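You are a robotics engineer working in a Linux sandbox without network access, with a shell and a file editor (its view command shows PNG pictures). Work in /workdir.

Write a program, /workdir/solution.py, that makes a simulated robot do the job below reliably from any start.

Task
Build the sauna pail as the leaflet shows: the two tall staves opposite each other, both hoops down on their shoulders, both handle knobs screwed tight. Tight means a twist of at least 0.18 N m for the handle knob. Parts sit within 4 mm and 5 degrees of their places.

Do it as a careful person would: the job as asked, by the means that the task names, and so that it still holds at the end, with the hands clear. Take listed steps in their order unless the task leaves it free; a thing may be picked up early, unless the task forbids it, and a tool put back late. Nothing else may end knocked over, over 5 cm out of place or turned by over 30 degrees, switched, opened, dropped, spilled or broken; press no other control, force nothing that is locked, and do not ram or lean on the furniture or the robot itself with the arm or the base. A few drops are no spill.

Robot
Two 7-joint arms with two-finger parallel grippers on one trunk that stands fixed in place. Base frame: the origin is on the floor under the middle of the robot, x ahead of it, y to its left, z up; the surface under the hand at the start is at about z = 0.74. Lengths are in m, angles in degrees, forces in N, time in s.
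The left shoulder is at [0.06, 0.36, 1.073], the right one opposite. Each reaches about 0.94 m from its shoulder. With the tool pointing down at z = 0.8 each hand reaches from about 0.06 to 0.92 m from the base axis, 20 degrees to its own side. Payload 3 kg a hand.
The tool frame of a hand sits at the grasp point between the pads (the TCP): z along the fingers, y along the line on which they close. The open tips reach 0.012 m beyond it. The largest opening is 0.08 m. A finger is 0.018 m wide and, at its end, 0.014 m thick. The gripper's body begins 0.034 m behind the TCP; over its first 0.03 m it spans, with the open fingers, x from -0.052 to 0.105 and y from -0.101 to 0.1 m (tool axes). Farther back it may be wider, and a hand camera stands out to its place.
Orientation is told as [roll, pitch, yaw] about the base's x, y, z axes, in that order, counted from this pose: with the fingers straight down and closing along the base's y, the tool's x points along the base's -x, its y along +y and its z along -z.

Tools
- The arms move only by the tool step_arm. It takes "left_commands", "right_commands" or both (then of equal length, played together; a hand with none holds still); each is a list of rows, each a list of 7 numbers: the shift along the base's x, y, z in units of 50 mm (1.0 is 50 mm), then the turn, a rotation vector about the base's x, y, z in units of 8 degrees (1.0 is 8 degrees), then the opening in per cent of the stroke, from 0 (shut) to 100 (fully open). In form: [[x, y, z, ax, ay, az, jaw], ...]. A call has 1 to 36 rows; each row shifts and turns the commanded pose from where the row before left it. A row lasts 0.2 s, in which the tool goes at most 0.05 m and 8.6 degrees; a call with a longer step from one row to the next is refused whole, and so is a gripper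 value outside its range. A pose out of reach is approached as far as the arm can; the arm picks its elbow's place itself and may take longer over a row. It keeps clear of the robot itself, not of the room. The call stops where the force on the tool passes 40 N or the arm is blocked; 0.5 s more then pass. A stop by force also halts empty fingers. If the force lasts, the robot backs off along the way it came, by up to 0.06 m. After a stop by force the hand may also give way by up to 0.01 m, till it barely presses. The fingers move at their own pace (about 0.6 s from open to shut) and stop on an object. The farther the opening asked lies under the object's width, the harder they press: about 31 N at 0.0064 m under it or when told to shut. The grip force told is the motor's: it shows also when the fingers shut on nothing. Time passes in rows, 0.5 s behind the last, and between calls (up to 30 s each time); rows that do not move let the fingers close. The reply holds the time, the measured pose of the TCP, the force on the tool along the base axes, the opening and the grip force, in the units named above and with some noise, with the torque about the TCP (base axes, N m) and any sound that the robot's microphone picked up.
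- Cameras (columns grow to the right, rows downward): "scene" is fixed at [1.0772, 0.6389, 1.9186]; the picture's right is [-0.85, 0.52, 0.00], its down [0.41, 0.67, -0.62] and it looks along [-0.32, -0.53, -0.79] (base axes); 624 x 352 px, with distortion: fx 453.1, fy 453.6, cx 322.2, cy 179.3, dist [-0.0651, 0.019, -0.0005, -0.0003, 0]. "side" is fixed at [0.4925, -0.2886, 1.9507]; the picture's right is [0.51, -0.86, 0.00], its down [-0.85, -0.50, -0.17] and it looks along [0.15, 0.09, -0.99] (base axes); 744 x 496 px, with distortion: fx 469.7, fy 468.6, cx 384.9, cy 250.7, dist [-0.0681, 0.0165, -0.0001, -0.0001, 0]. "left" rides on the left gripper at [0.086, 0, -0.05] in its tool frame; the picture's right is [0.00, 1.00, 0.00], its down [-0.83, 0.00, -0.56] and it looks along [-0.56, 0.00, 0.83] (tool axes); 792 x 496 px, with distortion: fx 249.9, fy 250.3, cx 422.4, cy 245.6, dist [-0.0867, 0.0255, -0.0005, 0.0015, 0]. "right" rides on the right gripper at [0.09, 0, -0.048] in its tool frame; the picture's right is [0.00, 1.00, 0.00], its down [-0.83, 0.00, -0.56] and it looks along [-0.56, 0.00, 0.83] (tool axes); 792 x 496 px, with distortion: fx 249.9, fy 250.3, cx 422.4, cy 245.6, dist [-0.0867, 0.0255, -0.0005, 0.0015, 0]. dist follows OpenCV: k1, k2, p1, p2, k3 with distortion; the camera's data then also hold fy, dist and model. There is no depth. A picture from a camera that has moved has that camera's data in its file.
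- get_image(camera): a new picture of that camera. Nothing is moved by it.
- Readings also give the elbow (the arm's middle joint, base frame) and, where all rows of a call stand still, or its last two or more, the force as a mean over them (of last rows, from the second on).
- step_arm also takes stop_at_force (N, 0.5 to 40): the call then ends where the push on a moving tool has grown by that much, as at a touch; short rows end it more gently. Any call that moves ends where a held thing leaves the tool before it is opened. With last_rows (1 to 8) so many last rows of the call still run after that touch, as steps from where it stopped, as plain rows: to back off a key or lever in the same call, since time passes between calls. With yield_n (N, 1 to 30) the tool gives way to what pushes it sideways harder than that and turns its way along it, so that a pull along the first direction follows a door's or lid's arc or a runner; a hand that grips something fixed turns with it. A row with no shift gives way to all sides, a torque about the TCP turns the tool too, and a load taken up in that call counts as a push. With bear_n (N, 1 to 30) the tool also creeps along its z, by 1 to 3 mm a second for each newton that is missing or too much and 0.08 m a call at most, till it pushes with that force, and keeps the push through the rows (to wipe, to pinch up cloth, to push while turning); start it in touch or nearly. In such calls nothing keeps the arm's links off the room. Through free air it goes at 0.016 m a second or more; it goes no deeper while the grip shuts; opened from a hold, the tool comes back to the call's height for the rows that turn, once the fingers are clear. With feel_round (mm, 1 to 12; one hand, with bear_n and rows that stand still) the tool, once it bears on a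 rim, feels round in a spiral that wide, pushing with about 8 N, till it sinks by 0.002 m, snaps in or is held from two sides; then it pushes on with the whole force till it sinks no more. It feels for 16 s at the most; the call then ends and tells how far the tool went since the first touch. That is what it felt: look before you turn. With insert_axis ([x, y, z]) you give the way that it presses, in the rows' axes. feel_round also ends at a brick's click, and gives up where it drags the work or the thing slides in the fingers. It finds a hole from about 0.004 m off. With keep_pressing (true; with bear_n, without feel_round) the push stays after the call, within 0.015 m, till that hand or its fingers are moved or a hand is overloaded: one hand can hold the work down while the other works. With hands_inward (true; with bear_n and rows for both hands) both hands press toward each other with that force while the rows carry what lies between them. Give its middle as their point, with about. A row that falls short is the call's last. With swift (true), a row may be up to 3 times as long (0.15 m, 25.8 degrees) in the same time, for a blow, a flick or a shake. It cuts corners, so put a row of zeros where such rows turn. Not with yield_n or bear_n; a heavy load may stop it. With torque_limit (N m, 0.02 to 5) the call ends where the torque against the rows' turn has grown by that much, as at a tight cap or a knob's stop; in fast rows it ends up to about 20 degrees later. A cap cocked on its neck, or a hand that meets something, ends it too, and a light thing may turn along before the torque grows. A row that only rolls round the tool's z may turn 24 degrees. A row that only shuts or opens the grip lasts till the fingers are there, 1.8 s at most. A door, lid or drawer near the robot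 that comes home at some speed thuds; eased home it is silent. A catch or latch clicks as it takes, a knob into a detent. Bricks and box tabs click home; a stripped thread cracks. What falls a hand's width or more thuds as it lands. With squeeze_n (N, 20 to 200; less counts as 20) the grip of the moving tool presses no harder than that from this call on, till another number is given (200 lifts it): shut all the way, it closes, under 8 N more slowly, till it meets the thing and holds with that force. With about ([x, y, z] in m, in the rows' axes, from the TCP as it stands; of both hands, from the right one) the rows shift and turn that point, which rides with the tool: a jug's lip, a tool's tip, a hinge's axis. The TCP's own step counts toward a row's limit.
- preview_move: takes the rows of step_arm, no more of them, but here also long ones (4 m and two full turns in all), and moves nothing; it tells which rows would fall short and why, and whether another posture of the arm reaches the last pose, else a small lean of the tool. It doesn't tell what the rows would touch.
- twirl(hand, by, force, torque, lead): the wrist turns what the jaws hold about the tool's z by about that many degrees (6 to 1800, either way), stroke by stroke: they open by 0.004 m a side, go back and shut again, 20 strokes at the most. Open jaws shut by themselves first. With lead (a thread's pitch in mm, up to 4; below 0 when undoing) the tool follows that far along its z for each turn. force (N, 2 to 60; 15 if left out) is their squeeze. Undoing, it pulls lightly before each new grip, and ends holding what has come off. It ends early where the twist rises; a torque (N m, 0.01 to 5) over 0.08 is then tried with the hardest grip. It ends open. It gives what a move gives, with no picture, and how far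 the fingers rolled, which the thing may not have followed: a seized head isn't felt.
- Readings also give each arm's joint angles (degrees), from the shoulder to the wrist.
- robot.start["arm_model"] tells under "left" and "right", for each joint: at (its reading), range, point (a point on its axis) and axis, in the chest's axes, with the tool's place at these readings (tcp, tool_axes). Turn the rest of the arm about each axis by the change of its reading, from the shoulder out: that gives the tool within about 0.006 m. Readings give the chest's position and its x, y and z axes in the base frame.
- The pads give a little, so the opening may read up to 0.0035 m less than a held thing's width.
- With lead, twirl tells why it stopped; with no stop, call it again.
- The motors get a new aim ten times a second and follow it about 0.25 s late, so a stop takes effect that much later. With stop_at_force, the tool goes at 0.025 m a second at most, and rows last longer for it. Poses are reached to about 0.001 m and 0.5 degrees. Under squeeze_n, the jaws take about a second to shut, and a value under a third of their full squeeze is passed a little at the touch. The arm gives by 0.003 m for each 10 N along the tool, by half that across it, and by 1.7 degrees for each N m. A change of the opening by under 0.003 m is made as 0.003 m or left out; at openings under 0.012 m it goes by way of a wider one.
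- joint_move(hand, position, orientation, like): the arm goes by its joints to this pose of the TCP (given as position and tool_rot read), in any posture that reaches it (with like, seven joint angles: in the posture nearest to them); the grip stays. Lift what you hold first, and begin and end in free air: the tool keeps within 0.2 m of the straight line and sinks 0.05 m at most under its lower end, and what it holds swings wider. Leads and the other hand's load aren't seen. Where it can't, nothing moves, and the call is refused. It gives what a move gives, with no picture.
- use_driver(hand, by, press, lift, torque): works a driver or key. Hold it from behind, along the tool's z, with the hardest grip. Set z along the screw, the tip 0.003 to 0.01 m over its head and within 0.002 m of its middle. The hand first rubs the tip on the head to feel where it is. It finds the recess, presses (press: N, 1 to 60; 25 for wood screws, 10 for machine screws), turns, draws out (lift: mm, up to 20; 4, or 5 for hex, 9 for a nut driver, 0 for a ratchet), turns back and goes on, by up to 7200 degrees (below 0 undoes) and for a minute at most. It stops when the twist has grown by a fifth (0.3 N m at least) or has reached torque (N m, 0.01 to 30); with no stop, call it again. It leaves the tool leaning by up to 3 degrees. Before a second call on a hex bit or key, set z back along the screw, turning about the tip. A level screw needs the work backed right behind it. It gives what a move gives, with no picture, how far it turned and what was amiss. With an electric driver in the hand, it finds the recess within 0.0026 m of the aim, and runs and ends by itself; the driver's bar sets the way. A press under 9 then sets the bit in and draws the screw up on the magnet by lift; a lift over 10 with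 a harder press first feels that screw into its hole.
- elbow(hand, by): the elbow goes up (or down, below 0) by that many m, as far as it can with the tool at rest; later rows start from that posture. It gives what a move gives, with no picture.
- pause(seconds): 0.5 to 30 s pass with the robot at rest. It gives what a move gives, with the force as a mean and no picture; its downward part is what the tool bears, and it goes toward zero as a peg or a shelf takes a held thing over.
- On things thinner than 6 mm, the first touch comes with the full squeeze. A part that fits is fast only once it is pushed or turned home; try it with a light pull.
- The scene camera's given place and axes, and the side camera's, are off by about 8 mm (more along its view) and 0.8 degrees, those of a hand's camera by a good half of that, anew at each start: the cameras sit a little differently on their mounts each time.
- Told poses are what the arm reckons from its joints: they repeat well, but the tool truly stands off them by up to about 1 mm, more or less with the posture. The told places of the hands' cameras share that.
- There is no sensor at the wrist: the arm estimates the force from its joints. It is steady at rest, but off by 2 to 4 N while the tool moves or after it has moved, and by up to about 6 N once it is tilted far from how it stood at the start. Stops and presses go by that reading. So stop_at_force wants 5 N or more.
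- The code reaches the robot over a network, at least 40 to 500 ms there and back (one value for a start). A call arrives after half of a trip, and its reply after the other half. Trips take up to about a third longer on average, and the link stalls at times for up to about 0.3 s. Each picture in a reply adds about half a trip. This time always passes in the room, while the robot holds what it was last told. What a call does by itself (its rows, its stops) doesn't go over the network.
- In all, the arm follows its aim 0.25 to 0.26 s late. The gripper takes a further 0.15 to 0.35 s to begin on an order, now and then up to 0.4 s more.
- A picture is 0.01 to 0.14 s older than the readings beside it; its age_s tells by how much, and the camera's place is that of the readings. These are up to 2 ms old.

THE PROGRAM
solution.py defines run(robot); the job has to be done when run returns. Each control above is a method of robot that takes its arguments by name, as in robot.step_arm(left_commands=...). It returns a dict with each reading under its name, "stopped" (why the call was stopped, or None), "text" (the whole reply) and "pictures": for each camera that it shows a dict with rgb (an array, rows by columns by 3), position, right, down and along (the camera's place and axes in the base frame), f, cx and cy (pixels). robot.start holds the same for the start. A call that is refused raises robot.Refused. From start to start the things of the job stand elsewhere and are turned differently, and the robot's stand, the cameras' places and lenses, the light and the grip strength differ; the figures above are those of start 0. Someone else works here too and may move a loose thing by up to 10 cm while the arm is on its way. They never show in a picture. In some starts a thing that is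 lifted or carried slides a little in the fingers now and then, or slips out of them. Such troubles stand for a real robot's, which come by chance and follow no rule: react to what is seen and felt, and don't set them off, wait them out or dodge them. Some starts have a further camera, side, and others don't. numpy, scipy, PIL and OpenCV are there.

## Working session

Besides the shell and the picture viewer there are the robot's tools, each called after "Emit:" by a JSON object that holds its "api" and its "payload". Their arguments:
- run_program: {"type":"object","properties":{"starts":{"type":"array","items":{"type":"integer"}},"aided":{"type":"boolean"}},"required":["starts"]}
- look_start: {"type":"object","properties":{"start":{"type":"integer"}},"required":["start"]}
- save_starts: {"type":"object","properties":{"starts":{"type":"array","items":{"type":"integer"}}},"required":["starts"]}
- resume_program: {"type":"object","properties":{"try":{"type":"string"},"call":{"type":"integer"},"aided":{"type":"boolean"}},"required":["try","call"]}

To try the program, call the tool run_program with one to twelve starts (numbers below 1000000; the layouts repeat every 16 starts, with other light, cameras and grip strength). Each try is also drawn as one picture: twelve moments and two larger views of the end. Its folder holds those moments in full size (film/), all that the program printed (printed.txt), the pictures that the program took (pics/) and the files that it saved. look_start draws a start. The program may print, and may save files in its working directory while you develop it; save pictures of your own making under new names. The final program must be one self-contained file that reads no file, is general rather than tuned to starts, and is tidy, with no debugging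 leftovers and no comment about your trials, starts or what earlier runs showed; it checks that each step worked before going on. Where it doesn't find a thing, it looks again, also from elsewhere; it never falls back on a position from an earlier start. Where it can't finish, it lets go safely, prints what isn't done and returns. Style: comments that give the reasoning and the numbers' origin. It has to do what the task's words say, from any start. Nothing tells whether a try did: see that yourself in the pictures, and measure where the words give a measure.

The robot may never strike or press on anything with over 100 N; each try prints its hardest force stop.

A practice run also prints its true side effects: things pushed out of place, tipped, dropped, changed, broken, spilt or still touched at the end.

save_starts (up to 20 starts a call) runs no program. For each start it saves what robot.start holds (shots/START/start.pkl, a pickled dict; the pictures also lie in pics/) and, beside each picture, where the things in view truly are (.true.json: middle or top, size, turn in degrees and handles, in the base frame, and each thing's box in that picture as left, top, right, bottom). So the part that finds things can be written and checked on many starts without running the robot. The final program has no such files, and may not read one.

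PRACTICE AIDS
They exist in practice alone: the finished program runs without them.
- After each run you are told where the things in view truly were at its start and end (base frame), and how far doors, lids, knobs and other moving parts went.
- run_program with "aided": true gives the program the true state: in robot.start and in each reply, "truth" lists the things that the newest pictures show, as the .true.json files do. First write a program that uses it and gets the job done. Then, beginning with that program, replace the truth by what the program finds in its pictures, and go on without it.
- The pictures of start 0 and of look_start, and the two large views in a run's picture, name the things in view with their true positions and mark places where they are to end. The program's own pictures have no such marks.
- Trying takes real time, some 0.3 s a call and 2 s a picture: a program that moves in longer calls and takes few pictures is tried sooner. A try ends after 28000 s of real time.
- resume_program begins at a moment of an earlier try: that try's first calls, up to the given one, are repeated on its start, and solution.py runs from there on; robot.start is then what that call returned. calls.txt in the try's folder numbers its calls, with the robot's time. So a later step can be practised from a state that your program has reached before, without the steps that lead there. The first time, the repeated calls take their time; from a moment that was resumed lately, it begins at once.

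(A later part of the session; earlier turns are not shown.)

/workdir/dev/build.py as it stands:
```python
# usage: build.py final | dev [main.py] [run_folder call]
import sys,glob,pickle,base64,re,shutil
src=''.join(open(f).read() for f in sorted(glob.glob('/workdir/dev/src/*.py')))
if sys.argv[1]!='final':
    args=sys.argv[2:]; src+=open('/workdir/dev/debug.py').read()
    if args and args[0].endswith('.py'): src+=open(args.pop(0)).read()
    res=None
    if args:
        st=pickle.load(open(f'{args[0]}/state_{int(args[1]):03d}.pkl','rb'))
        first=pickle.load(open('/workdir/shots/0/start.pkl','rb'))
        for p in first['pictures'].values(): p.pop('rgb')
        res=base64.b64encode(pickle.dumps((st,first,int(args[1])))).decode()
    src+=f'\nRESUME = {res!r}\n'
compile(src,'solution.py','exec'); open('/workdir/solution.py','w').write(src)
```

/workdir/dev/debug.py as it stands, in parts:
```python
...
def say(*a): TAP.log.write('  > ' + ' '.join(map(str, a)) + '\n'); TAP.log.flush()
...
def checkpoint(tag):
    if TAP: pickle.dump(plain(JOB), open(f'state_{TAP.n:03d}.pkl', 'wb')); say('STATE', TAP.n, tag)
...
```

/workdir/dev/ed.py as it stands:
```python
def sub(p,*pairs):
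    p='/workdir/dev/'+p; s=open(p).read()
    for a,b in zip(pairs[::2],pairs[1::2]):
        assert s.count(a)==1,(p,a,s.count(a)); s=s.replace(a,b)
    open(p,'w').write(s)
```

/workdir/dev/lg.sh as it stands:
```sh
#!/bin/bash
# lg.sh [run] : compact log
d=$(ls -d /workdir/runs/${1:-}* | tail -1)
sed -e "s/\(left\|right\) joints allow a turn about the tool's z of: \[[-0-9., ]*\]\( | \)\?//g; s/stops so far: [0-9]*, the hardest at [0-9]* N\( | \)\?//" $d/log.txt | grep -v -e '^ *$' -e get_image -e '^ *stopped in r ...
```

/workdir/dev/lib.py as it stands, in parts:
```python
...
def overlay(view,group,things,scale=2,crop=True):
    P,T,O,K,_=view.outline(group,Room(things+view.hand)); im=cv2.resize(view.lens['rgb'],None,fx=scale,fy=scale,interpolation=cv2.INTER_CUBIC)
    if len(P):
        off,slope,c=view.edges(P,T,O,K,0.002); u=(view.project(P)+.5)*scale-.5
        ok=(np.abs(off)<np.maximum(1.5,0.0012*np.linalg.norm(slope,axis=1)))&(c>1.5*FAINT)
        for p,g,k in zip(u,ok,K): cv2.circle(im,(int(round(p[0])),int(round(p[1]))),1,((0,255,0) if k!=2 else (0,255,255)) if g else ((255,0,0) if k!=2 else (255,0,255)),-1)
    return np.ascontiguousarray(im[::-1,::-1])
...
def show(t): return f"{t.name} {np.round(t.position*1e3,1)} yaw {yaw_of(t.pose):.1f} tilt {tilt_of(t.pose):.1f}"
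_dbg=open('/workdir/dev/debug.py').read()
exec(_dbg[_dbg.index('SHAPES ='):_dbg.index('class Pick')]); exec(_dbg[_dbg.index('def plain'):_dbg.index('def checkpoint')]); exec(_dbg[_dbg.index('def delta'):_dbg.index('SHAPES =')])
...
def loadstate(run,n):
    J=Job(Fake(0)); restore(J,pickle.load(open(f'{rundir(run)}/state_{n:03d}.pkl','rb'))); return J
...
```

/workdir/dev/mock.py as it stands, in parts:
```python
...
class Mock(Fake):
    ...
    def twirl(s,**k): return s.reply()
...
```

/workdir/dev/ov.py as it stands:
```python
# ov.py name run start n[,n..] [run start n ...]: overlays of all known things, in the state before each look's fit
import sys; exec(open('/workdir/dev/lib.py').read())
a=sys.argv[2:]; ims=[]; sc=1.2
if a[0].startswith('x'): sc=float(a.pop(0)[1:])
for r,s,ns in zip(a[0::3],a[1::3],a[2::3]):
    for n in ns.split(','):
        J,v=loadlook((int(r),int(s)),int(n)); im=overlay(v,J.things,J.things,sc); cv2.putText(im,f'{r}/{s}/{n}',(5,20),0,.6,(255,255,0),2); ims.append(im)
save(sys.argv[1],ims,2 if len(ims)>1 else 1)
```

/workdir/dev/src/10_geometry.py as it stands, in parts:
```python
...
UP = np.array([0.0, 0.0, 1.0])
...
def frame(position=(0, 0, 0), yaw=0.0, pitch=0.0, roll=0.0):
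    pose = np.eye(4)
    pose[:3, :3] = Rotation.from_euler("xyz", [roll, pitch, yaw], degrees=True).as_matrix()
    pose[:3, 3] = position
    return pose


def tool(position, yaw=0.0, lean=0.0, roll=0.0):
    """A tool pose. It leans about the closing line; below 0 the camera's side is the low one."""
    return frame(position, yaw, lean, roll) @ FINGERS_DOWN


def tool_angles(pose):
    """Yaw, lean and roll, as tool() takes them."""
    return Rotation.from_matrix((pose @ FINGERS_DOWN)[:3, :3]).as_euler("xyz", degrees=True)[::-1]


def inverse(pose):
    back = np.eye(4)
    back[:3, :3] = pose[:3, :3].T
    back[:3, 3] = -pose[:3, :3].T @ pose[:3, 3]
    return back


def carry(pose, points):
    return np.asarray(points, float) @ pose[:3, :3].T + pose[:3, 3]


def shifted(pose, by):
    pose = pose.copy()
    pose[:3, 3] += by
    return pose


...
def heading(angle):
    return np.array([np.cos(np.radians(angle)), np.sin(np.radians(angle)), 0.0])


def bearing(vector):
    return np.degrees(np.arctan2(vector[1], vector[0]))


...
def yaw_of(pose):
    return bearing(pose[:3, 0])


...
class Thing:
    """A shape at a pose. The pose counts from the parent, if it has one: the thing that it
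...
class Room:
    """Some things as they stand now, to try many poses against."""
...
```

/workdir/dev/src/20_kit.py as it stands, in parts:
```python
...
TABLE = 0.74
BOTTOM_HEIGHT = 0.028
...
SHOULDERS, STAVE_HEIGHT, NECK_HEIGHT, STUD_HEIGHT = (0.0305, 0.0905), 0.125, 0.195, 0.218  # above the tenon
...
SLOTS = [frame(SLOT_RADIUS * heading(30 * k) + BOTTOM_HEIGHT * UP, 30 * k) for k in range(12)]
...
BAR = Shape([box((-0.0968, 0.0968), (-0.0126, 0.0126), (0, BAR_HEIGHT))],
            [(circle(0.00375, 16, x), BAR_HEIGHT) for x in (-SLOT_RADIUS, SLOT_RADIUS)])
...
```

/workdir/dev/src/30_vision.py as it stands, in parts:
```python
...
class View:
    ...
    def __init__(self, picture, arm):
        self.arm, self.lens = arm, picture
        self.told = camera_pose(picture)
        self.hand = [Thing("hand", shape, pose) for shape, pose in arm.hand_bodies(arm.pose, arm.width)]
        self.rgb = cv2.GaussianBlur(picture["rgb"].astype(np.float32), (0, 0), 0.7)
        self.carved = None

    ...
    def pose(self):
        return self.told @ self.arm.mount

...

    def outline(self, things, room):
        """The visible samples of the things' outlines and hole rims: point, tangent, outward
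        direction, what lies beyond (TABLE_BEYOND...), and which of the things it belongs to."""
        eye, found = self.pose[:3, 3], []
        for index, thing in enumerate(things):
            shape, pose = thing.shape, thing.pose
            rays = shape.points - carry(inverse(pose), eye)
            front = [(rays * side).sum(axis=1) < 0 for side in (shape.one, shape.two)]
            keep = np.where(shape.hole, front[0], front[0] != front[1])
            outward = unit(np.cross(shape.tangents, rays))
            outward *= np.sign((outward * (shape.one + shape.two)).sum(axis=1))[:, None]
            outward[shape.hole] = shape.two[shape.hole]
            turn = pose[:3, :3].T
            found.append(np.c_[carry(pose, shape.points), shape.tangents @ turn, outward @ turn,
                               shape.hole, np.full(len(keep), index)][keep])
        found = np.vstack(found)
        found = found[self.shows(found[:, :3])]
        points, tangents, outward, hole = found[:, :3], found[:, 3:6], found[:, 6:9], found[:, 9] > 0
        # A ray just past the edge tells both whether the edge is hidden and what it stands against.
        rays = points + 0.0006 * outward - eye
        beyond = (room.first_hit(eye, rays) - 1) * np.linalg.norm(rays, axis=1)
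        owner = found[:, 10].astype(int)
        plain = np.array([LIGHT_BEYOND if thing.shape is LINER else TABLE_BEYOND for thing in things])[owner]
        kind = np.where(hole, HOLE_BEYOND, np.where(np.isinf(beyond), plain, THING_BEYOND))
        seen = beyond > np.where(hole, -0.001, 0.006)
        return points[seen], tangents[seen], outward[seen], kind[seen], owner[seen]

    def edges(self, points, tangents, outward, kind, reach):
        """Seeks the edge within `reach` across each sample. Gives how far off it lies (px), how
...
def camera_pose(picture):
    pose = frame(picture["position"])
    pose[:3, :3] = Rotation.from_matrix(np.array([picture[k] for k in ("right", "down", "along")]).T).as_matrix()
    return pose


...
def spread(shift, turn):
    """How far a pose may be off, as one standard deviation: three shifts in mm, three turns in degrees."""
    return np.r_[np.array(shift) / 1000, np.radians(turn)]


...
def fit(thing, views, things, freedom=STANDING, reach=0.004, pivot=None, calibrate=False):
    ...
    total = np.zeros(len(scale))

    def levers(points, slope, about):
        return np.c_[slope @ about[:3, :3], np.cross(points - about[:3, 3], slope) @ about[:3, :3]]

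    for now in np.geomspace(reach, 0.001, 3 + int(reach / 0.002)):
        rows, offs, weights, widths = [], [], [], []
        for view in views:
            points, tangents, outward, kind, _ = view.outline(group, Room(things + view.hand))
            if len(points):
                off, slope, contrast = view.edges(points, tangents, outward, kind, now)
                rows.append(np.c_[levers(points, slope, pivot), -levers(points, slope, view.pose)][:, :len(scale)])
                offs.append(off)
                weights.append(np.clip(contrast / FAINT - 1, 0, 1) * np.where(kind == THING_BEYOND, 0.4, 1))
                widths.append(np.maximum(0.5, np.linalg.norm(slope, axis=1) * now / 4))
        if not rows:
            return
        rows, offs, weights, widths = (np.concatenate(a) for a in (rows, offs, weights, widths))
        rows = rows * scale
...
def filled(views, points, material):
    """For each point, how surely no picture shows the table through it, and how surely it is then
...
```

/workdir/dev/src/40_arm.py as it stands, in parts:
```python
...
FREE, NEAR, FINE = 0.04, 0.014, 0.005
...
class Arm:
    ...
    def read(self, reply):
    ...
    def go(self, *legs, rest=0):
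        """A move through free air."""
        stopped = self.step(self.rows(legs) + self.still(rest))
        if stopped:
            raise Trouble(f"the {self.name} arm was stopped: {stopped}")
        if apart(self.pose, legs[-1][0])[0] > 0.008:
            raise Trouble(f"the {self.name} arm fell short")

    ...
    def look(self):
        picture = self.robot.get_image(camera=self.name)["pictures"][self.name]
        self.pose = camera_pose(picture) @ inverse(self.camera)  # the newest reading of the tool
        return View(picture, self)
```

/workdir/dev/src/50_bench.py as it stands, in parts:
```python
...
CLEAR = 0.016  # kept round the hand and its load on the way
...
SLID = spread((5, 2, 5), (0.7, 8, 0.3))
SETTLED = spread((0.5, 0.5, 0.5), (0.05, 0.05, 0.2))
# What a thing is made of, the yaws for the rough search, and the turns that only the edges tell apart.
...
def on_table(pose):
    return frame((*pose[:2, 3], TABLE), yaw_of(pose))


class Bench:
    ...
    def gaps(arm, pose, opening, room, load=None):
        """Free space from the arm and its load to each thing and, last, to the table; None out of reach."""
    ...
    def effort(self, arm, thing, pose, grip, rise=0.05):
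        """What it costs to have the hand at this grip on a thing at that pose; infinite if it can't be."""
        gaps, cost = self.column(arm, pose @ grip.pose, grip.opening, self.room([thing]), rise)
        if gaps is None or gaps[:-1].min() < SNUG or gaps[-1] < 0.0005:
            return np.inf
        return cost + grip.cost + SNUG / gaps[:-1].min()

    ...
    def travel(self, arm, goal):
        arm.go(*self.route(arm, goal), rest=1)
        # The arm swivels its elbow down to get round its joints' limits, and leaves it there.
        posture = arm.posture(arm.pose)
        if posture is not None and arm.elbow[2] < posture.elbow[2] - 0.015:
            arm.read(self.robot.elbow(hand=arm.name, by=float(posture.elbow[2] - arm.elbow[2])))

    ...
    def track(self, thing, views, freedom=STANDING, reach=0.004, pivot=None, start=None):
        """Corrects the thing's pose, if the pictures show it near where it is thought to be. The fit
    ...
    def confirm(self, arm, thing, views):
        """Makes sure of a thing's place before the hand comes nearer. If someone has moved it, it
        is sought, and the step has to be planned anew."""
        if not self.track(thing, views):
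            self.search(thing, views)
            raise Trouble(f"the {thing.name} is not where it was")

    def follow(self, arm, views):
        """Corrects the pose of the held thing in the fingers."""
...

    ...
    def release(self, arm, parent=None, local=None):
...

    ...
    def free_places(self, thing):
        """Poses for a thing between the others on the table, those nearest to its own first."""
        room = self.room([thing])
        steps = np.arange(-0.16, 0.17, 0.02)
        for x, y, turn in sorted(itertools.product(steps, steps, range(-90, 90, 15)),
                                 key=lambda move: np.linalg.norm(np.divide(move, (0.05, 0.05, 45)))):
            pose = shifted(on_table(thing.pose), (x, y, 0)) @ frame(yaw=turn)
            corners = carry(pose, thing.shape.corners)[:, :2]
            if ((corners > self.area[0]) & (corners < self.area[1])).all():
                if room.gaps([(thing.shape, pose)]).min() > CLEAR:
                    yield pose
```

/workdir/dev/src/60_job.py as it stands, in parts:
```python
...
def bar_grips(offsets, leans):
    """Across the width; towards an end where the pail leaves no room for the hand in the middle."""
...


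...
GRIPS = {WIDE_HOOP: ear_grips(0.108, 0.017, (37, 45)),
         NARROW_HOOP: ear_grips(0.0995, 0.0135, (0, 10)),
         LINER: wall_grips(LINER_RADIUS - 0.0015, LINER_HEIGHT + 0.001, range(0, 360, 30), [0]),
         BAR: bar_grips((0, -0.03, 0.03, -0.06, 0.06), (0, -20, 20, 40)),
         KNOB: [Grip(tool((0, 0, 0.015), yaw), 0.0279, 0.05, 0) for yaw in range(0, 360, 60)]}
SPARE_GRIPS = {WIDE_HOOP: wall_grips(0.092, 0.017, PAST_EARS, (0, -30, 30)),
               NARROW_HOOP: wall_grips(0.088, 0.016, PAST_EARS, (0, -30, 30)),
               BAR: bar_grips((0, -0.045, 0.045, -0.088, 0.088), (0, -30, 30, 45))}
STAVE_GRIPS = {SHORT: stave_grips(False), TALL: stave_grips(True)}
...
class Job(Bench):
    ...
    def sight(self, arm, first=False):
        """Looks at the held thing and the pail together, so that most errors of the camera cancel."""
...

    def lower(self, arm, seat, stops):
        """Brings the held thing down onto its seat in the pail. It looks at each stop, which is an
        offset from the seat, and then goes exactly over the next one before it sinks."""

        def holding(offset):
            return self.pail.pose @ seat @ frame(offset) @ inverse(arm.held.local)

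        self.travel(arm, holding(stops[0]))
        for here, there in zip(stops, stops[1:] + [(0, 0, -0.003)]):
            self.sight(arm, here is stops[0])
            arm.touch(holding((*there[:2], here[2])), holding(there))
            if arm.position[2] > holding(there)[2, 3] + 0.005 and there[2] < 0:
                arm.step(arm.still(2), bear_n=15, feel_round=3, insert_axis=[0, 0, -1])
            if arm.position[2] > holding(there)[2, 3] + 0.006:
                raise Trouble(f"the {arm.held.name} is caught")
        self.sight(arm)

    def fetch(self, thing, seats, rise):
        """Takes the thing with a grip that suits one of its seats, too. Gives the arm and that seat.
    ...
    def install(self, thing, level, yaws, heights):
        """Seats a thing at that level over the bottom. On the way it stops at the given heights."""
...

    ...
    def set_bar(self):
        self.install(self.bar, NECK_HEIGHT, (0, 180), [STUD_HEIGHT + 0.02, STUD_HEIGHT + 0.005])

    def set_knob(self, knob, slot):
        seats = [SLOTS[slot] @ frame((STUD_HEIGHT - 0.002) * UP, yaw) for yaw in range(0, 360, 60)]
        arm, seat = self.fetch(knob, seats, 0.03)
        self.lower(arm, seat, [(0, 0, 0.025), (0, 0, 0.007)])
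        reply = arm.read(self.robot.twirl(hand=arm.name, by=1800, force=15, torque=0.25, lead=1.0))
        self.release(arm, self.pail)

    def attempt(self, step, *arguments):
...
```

View /workdir/v/a.png

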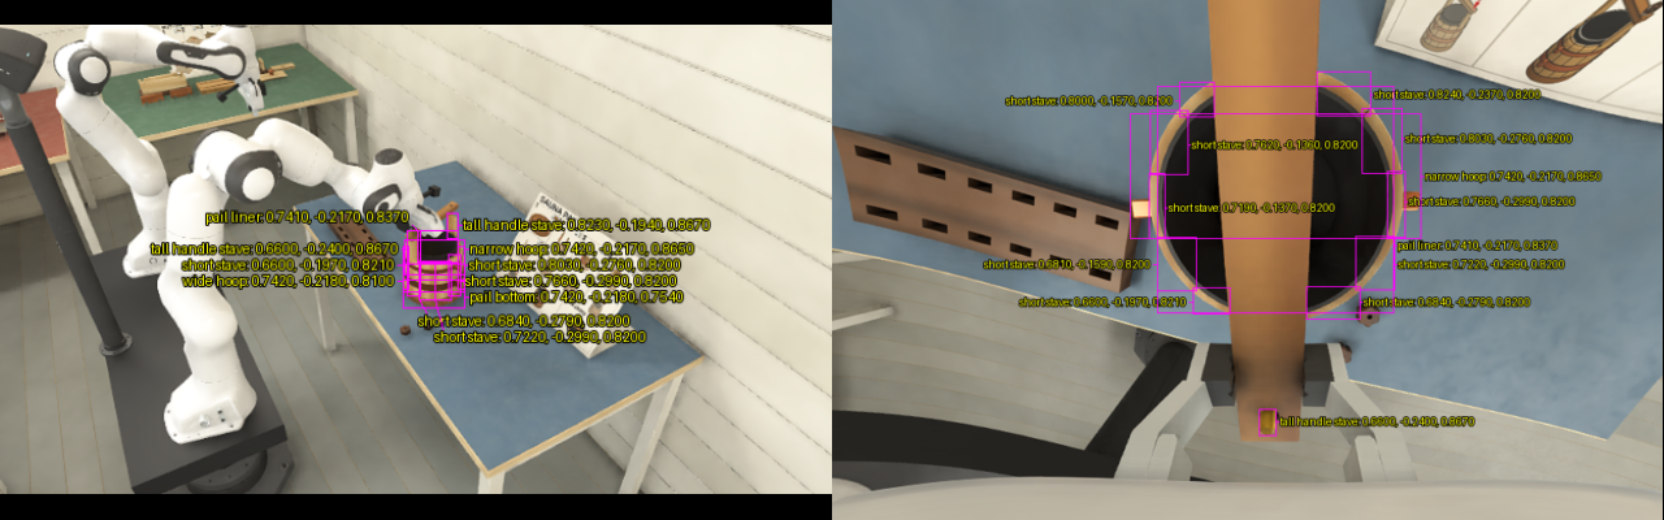

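```bash
cd /workdir && tail -2 runs/012_start4/calls.txt && cat > dev/m7.py <<'E'
def MAIN(robot):
    J = Job(robot); L = J.left
    L.opening = 0.08
    c = J.pail.position * (1, 1, 0); y = yaw_of(J.pail.pose)
    # the left camera looks level-ish at the bar from the left
    for off, lean in ((0.16, -40), (0.13, -20)):
        L.go((tool(c + off * heading(y + 90) + 0.05 * heading(y) + 0.99 * UP, y + 90, lean), FREE), rest=1); L.look()
    L.go((tool((0.55, 0.3, 1.1), 60), FREE))
E
python dev/build.py dev dev/m7.py runs/012_start4 237
```

```text
236 607.9 s step_arm
237 625.1 s step_arm
```

Emit:
{"api": "resume_program", "payload": {"try": "012_start4", "call": 237}}

```text
start 4: the program ran to its end; ended at 629 s after 1 calls; force stops 0; side effects: pail handle is still touched; picture: runs/013_start4/film.png
truly, at the start (base frame, m): pail bottom middle [0.782, -0.209, 0.754], turned -74.0 degrees; tall handle stave middle [0.664, 0.233, 0.866], turned 89.0 degrees; short stave middle [0.595, -0.032, 0.819], turned 89.0 degrees; short stave middle [0.596, 0.021, 0.819], turned 89.0 degrees; short stave middle [0.596, 0.074, 0.819], turned 89.0 degrees; short stave middle [0.597, 0.127, 0.819], turned 89.0 degrees; short stave middle [0.598, 0.18, 0.819], turned 89.0 degrees; tall handle stave middle [0.664, 0.18, 0.866], turned 89.0 degrees; short stave middle [0.598, 0.233, 0.819], turned 89.0 degrees; short stave middle [0.661, -0.032, 0.819], turned 89.0 degrees; short stave middle [0.662, 0.021, 0.819], turned 89.0 degrees; short stave middle [0.662, 0.074, 0.819], turned 89.0 degrees; short stave middle [0.663, 0.127, 0.819], turned 89.0 degrees; wide hoop middle [0.808, 0.086, 0.752], turned -95.0 degrees; narrow hoop middle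 [0.825, -0.454, 0.747], turned -91.0 degrees; pail liner middle [0.619, -0.553, 0.809], turned -85.0 degrees
truly, at the end (base frame, m): pail bottom middle [0.742, -0.218, 0.754], turned -74.0 degrees; tall handle stave middle [0.823, -0.194, 0.867], turned -73.0 degrees; short stave middle [0.661, -0.197, 0.821], turned 77.0 degrees; short stave middle [0.8, -0.157, 0.82], turned -44.0 degrees; short stave middle [0.681, -0.159, 0.82], turned 46.0 degrees; short stave middle [0.719, -0.137, 0.82], turned 16.0 degrees; short stave middle [0.762, -0.136, 0.82], turned -14.0 degrees; tall handle stave middle [0.66, -0.24, 0.867], turned 107.0 degrees; short stave middle [0.684, -0.279, 0.82], turned 136.0 degrees; short stave middle [0.824, -0.237, 0.82], turned -103.0 degrees; short stave middle [0.803, -0.276, 0.82], turned -134.0 degrees; short stave middle [0.766, -0.299, 0.82], turned -164.0 degrees; short stave middle [0.722, -0.299, 0.82], turned 166.0 degrees; wide hoop middle [0.742, -0.218, 0.81], turned -74.0 degrees; narrow hoop middle [0.742, -0.217, 0.865], turned -73.0 degrees; pail liner middle [0.741, -0.217, 0.837], turned -38.0 degrees
EXC Trouble('the left arm fell short') go:695 < MAIN:1377
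calls 238 clock 629.2 cpu 1
```

```bash
cd /workdir && dev/lg.sh 013 | cut -c1-300 | head -4; cat > dev/m7.py <<'E'
def MAIN(robot):
    J = Job(robot); R = J.right
    R.look()
    J.release(R, J.pail)
    R.go((shifted(R.pose, 0.06 * UP), NEAR))
    c = J.pail.position * (1, 1, 0); y = yaw_of(J.pail.pose)
    for off, lean, z in ((-0.06, -50, 1.03), (0.0, -20, 1.06)):
        R.go((tool(c + off * heading(y + 90) + z * UP, y - 90, lean), FREE), rest=1); R.look()
E
python dev/build.py dev dev/m7.py runs/012_start4 237
```

```text
#238 t=629.2 left rows=19 p=[0.6963, 0.0402, 1.0096] r=[0.3, -33.6, 89.6] F=[0.4, 2.1, -3.6] w=0.0799 g=0.1
 left hand out of reach, approached as far as the arm can: row 15 (row 15: the arm would meet the other arm; short by 0.024 m and 4.0 degrees) | 
 > TROUBLE the left arm fell short
 > EXC Trouble('the left arm fell short') go:695 < MAIN:1377
```

Emit:
{"api": "resume_program", "payload": {"try": "012_start4", "call": 237}}

```text
start 4: the program ran to its end; ended at 642 s after 8 calls; force stops 0; side effects: none; picture: runs/014_start4/film.png
truly, at the start (base frame, m): pail bottom middle [0.782, -0.209, 0.754], turned -74.0 degrees; tall handle stave middle [0.664, 0.233, 0.866], turned 89.0 degrees; short stave middle [0.595, -0.032, 0.819], turned 89.0 degrees; short stave middle [0.596, 0.021, 0.819], turned 89.0 degrees; short stave middle [0.596, 0.074, 0.819], turned 89.0 degrees; short stave middle [0.597, 0.127, 0.819], turned 89.0 degrees; short stave middle [0.598, 0.18, 0.819], turned 89.0 degrees; tall handle stave middle [0.664, 0.18, 0.866], turned 89.0 degrees; short stave middle [0.598, 0.233, 0.819], turned 89.0 degrees; short stave middle [0.661, -0.032, 0.819], turned 89.0 degrees; short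 stave middle [0.662, 0.021, 0.819], turned 89.0 degrees; short stave middle [0.662, 0.074, 0.819], turned 89.0 degrees; short stave middle [0.663, 0.127, 0.819], turned 89.0 degrees; wide hoop middle [0.808, 0.086, 0.752], turned -95.0 degrees; narrow hoop middle [0.825, -0.454, 0.747], turned -91.0 degrees; pail liner middle [0.619, -0.553, 0.809], turned -85.0 degrees
truly, at the end (base frame, m): pail bottom middle [0.742, -0.218, 0.754], turned -74.0 degrees; tall handle stave middle [0.823, -0.194, 0.867], turned -73.0 degrees; short stave middle [0.661, -0.198, 0.82], turned 77.0 degrees; short stave middle [0.8, -0.157, 0.82], turned -44.0 degrees; short stave middle [0.681, -0.159, 0.82], turned 46.0 degrees; short stave middle [0.719, -0.137, 0.82], turned 16.0 degrees; short stave middle [0.762, -0.136, 0.82], turned -14.0 degrees; tall handle stave middle [0.661, -0.241, 0.867], turned 108.0 degrees; short stave middle [0.684, -0.279, 0.82], turned 136.0 degrees; short stave middle [0.824, -0.237, 0.82], turned -103.0 degrees; short stave middle [0.803, -0.276, 0.82], turned -134.0 degrees; short stave middle [0.766, -0.299, 0.82], turned -164.0 degrees; short stave middle [0.722, -0.299, 0.82], turned 166.0 degrees; wide hoop middle [0.742, -0.218, 0.81], turned -74.0 degrees; narrow hoop middle [0.742, -0.217, 0.865], turned -72.0 degrees; pail liner middle [0.741, -0.217, 0.837], turned -37.0 degrees
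calls 245 clock 641.4 cpu 1
```

```bash
cd /workdir && python dev/ov.py a 14 4 238,243,245; grep -h "sound\|thud\|click" runs/014_start4/log.txt | cut -c1-200
```

```text
(no output)
```

View /workdir/v/a.png

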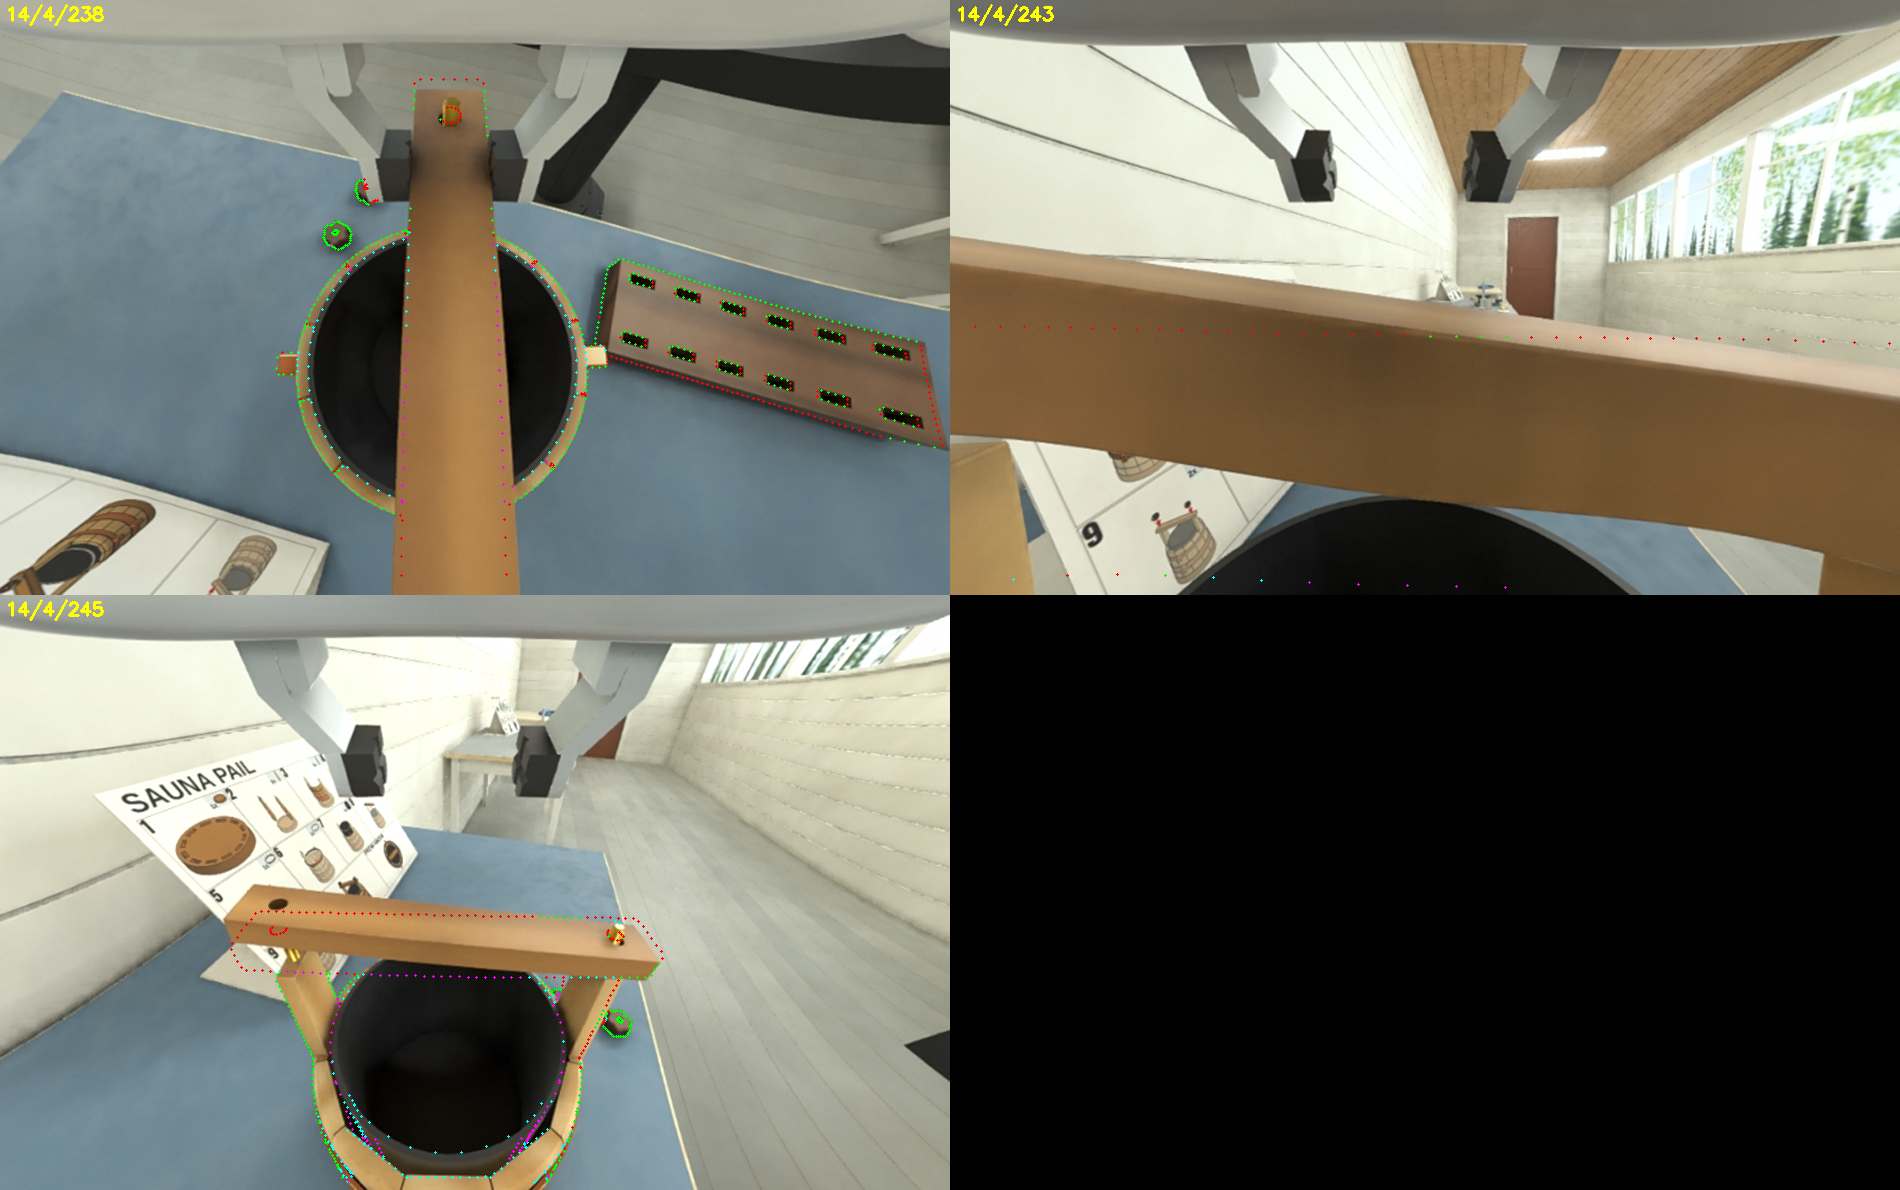

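```bash
cd /workdir && python - <<'E'
exec(open('dev/ed.py').read())
sub('src/30_vision.py',"""        self.told = camera_pose(picture)
""","""        self.told, self.tool = camera_pose(picture), arm.pose
""",
"""    def outline(self, things, room):
        \"\"\"The visible samples of the things' outlines""","""    def outline(self, group, things):
        \"\"\"The visible samples of the group's outlines""",
"""        eye, found = self.pose[:3, 3], []
        for index, thing in enumerate(things):""","""        eye, found = self.pose[:3, 3], []
        room = Room([Thing(t.name, t.shape, self.tool @ t.local) if t.parent is self.arm else t for t in things] + self.hand)
        for index, thing in enumerate(group):""",
"for thing in things])[owner]","for thing in group])[owner]",
"""            points, tangents, outward, kind, _ = view.outline(group, Room(things + view.hand))
            if len(points):
                off, slope, contrast = view.edges(points, tangents, outward, kind, now)""","""            points, tangents, outward, kind, _ = view.outline(group, things)
            if len(points):
                off, slope, contrast = view.edges(points, tangents, outward, kind, now)""",
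"view.outline(group, Room(things + view.hand))","view.outline(group, things)")
sub('debug.py',"view.outline(group, Room(things + view.hand))","view.outline(group, things)")
sub('lib.py',"view.outline(group,Room(things+view.hand))","view.outline(group,things)")
sub('src/60_job.py',"BAR: bar_grips((0, -0.03, 0.03, -0.06, 0.06), (0, -20, 20, 40)),","BAR: bar_grips([0], (0, 15)),",
"BAR: bar_grips((0, -0.045, 0.045, -0.088, 0.088), (0, -30, 30, 45))}","BAR: bar_grips((0, -0.03, 0.03, -0.06, 0.06, -0.086, 0.086), (0, -20, 20, -40, 40, 55))}",
"""        self.install(self.bar, NECK_HEIGHT, (0, 180), [STUD_HEIGHT + 0.02, STUD_HEIGHT + 0.005])
""","""        seats = [frame((BOTTOM_HEIGHT + NECK_HEIGHT) * UP, yaw) for yaw in (0, 180)]
        arm, seat = self.fetch(self.bar, seats, 0.09)
        self.survey(arm, seat, [(0, side, 0.085) for side in (0.048, -0.048)], (0, 6))
        one, two = (carry(self.filled[slot].local, STUD_HEIGHT * UP) for slot in (0, 6))
        seat = frame((*(one + two)[:2] / 2, seat[2, 3]), yaw_of(seat) + bearing(one - two))
        say('studs', one, two)
        self.lower(arm, seat, [(0, 0, 0.04), (0, 0, 0.027)], surveyed=True)
        self.release(arm, self.pail, seat)

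    def survey(self, arm, seat, offsets, slots):
        \"\"\"The tall staves have some play, and the held thing hides their studs: so it is moved
        to either side, and each stave's lean is measured.\"\"\"
        views = []
        for offset in offsets:
            self.travel(arm, self.pail.pose @ seat @ frame(offset) @ inverse(arm.held.local))
            views.append(arm.look())
            self.follow(arm, views[-1:])
        self.confirm(arm, self.pail, views)
        for slot in slots:
            self.track(self.filled[slot], views, LEANING, start=self.pail.pose @ SLOTS[slot])
""",
"def lower(self, arm, seat, stops):","def lower(self, arm, seat, stops, surveyed=False):",
"            self.sight(arm, here is stops[0])\n","            self.follow(arm, [arm.look()]) if surveyed else self.sight(arm, here is stops[0])\n",
"""        self.lower(arm, seat, [(0, 0, 0.025), (0, 0, 0.007)])
        reply = arm.read(self.robot.twirl(hand=arm.name, by=1800, force=15, torque=0.25, lead=1.0))
        self.release(arm, self.pail)
""","""        self.survey(arm, seat, [(0, side, 0.02) for side in (0.04, -0.04)], [slot])
        checkpoint('surveyed')
        raise KeyError
""")
sub('src/50_bench.py',"SETTLED =","LEANING = spread((0.3, 0.3, 0.5), (0.6, 0.6, 0.7))\nSETTLED =")
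E
python dev/build.py dev runs/012_start4 226
```

```text
(no output)
```

Emit:
{"api": "resume_program", "payload": {"try": "012_start4", "call": 226}}

```text
start 4: the program ran to its end; ended at 578 s after 0 calls; force stops 0; side effects: none; picture: runs/015_start4/film.png
truly, at the start (base frame, m): pail bottom middle [0.782, -0.209, 0.754], turned -74.0 degrees; tall handle stave middle [0.664, 0.233, 0.866], turned 89.0 degrees; short stave middle [0.595, -0.032, 0.819], turned 89.0 degrees; short stave middle [0.596, 0.021, 0.819], turned 89.0 degrees; short stave middle [0.596, 0.074, 0.819], turned 89.0 degrees; short stave middle [0.597, 0.127, 0.819], turned 89.0 degrees; short stave middle [0.598, 0.18, 0.819], turned 89.0 degrees; tall handle stave middle [0.664, 0.18, 0.866], turned 89.0 degrees; short stave middle [0.598, 0.233, 0.819], turned 89.0 degrees; short stave middle [0.661, -0.032, 0.819], turned 89.0 degrees; short stave middle [0.662, 0.021, 0.819], turned 89.0 degrees; short stave middle [0.662, 0.074, 0.819], turned 89.0 degrees; short stave middle [0.663, 0.127, 0.819], turned 89.0 degrees; wide hoop middle [0.808, 0.086, 0.752], turned -95.0 degrees; narrow hoop middle [0.825, -0.454, 0.747], turned -91.0 degrees; pail liner middle [0.619, -0.553, 0.809], turned -85.0 degrees
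truly, at the end (base frame, m): pail bottom middle [0.742, -0.218, 0.754], turned -74.0 degrees; tall handle stave middle [0.822, -0.194, 0.867], turned -73.0 degrees; short stave middle [0.661, -0.198, 0.82], turned 77.0 degrees; short stave middle [0.8, -0.157, 0.82], turned -44.0 degrees; short stave middle [0.681, -0.159, 0.82], turned 46.0 degrees; short stave middle [0.719, -0.137, 0.82], turned 16.0 degrees; short stave middle [0.762, -0.136, 0.82], turned -14.0 degrees; tall handle stave middle [0.661, -0.241, 0.867], turned 107.0 degrees; short stave middle [0.684, -0.279, 0.82], turned 136.0 degrees; short stave middle [0.824, -0.237, 0.82], turned -103.0 degrees; short stave middle [0.803, -0.276, 0.82], turned -133.0 degrees; short stave middle [0.766, -0.299, 0.82], turned -164.0 degrees; short stave middle [0.722, -0.299, 0.82], turned 166.0 degrees; wide hoop middle [0.742, -0.218, 0.81], turned -74.0 degrees; narrow hoop middle [0.743, -0.217, 0.865], turned -73.0 degrees; pail liner middle [0.741, -0.217, 0.837], turned -37.0 degrees
EXC Trouble('the handle bar is out of reach') fetch:1206 < set_bar:1230 < attempt:1260 < build:1275
calls 226 clock 0 cpu 14
```

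```bash
cd /workdir && cat > dev/t6.py <<'E'
exec(open('/workdir/dev/lib.py').read())
J=loadstate((12,4),226); t=J.bar
print(J.area,[show(x) for x in J.things if x.parent is None])
seats=[frame((BOTTOM_HEIGHT+NECK_HEIGHT)*UP,y) for y in (0,180)]
for arm in (J.right,J.left):
    print(arm.name,'seat',[round(J.effort(arm,t,J.pail.pose@s,g,.09),1) for g in GRIPS[BAR] for s in seats])
    print('spare',[(np.round(g.pose[0,3],3),np.round(tool_angles(g.pose)[:2]),round(e,1)) for g in SPARE_GRIPS[BAR] for e in [J.effort(arm,t,t.pose,g)] if e<np.inf])
t0=time.time(); P=list(J.free_places(t)); print(len(P),time.time()-t0)
print([(np.round(p[:2,3],2),round(yaw_of(p))) for p in P if min(J.effort(J.right,t,p,g) for g in GRIPS[BAR][:2])<np.inf][:20])
E
python dev/t6.py | sed 's/array//g; s/np.float64//g'
```

```text
(([ 0.54703592, -0.62653388]), ([0.91693975, 0.26016261])) ['pail [ 743.  -217.   740.9] yaw 16.6 tilt 0.0', 'rack [633.9  99.5 740. ] yaw 179.2 tilt 0.1', 'handle bar [ 573.3 -198.2  739.2] yaw 91.9 tilt 0.0', 'knob [ 635.5 -372.6  738.1] yaw 16.6 tilt 0.0', 'knob [ 569.6 -358.2  738. ] yaw 15.3 tilt 0.0']
right seat [(0.1), (0.1), (1.1), (0.5), (0.1), (0.1), (0.5), (1.1)]
spare [((0.06), ([ 0., 20.]), (2.1)), ((0.086), ([0., 0.]), (2.0)), ((0.086), ([ 0., 20.]), (2.5)), ((0.086), ([180.,   0.]), (2.0))]
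left seat [inf, inf, inf, inf, inf, inf, inf, inf]
spare [((0.06), ([ 0., 20.]), (2.1)), ((0.086), ([0., 0.]), (2.9)), ((0.086), ([ 0., 20.]), (2.5)), ((0.086), ([180.,   0.]), (2.0))]
39 1.0450458526611328
[]
```

```bash
cd /workdir && python - <<'E'
exec(open('dev/ed.py').read())
s=open('dev/src/50_bench.py').read()
s=s[:s.index("        room = self.room([thing])\n        steps")]+'''        room, here = self.room([thing]), on_table(thing.pose)
        xs, ys = (np.arange(low, high, 0.025) for low, high in zip(*self.area))
        for x, y, turn in sorted(itertools.product(xs, ys, range(-90, 90, 15)),
                                 key=lambda p: np.hypot(np.linalg.norm(p[:2] - here[:2, 3]), p[2] / 900)):
            pose = frame((x, y, TABLE), yaw_of(here) + turn)
            corners = carry(pose, thing.shape.corners)[:, :2]
            if ((corners > self.area[0]) & (corners < self.area[1])).all():
                if room.gaps([(thing.shape, pose)]).min() > CLEAR:
                    yield pose
'''
open('dev/src/50_bench.py','w').write(s)
E
python dev/t6.py | sed 's/array//g; s/np.float64//g' | tail -2; python dev/build.py dev runs/012_start4 226
```

```text
997 1.4660139083862305
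[(([ 0.65, -0.43]), 47), (([ 0.7, -0.4]), 32), (([ 0.67, -0.43]), 77), (([ 0.67, -0.43]), 62), (([ 0.67, -0.43]), 47), (([ 0.67, -0.43]), 32), (([ 0.7 , -0.43]), 92), (([ 0.65, -0.43]), 2), (([ 0.7 , -0.43]), 77), (([ 0.72, -0.4 ]), 32), (([ 0.7 , -0.43]), 62), (([ 0.67, -0.43]), 17), (([ 0.67, -0.43]), 167), (([ 0.75, -0.  ]), 92), (([ 0.75, -0.  ]), 107), (([ 0.7 , -0.43]), 47), (([ 0.77, -0.03]), 122), (([ 0.65, -0.45]), 62), (([ 0.67, -0.43]), 2), (([ 0.7 , -0.43]), 32)]
```

Emit:
{"api": "resume_program", "payload": {"try": "012_start4", "call": 226}}

```text
start 4: the program ran to its end; ended at 674 s after 34 calls; force stops 0; side effects: pail knob1 is still touched; picture: runs/016_start4/film.png
truly, at the start (base frame, m): pail bottom middle [0.782, -0.209, 0.754], turned -74.0 degrees; tall handle stave middle [0.664, 0.233, 0.866], turned 89.0 degrees; short stave middle [0.595, -0.032, 0.819], turned 89.0 degrees; short stave middle [0.596, 0.021, 0.819], turned 89.0 degrees; short stave middle [0.596, 0.074, 0.819], turned 89.0 degrees; short stave middle [0.597, 0.127, 0.819], turned 89.0 degrees; short stave middle [0.598, 0.18, 0.819], turned 89.0 degrees; tall handle stave middle [0.664, 0.18, 0.866], turned 89.0 degrees; short stave middle [0.598, 0.233, 0.819], turned 89.0 degrees; short stave middle [0.661, -0.032, 0.819], turned 89.0 degrees; short stave middle [0.662, 0.021, 0.819], turned 89.0 degrees; short stave middle [0.662, 0.074, 0.819], turned 89.0 degrees; short stave middle [0.663, 0.127, 0.819], turned 89.0 degrees; wide hoop middle [0.808, 0.086, 0.752], turned -95.0 degrees; narrow hoop middle [0.825, -0.454, 0.747], turned -91.0 degrees; pail liner middle [0.619, -0.553, 0.809], turned -85.0 degrees
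truly, at the end (base frame, m): pail bottom middle [0.742, -0.218, 0.754], turned -74.0 degrees; tall handle stave middle [0.822, -0.194, 0.867], turned -73.0 degrees; short stave middle [0.661, -0.198, 0.82], turned 77.0 degrees; short stave middle [0.8, -0.157, 0.82], turned -44.0 degrees; short stave middle [0.681, -0.159, 0.82], turned 46.0 degrees; short stave middle [0.719, -0.137, 0.82], turned 16.0 degrees; short stave middle [0.762, -0.136, 0.82], turned -14.0 degrees; tall handle stave middle [0.661, -0.241, 0.867], turned 107.0 degrees; short stave middle [0.684, -0.279, 0.82], turned 136.0 degrees; short stave middle [0.803, -0.276, 0.82], turned -133.0 degrees; short stave middle [0.766, -0.299, 0.82], turned -164.0 degrees; short stave middle [0.722, -0.299, 0.82], turned 166.0 degrees; wide hoop middle [0.742, -0.218, 0.81], turned -74.0 degrees; narrow hoop middle [0.742, -0.217, 0.865], turned -73.0 degrees; pail liner middle [0.741, -0.217, 0.837], turned -37.0 degrees; pail handle middle [0.742, -0.217, 0.97], turned -164.0 degrees
EXC KeyError() set_knob:1255 < attempt:1260 < build:1278
calls 260 clock 673.4 cpu 20
```

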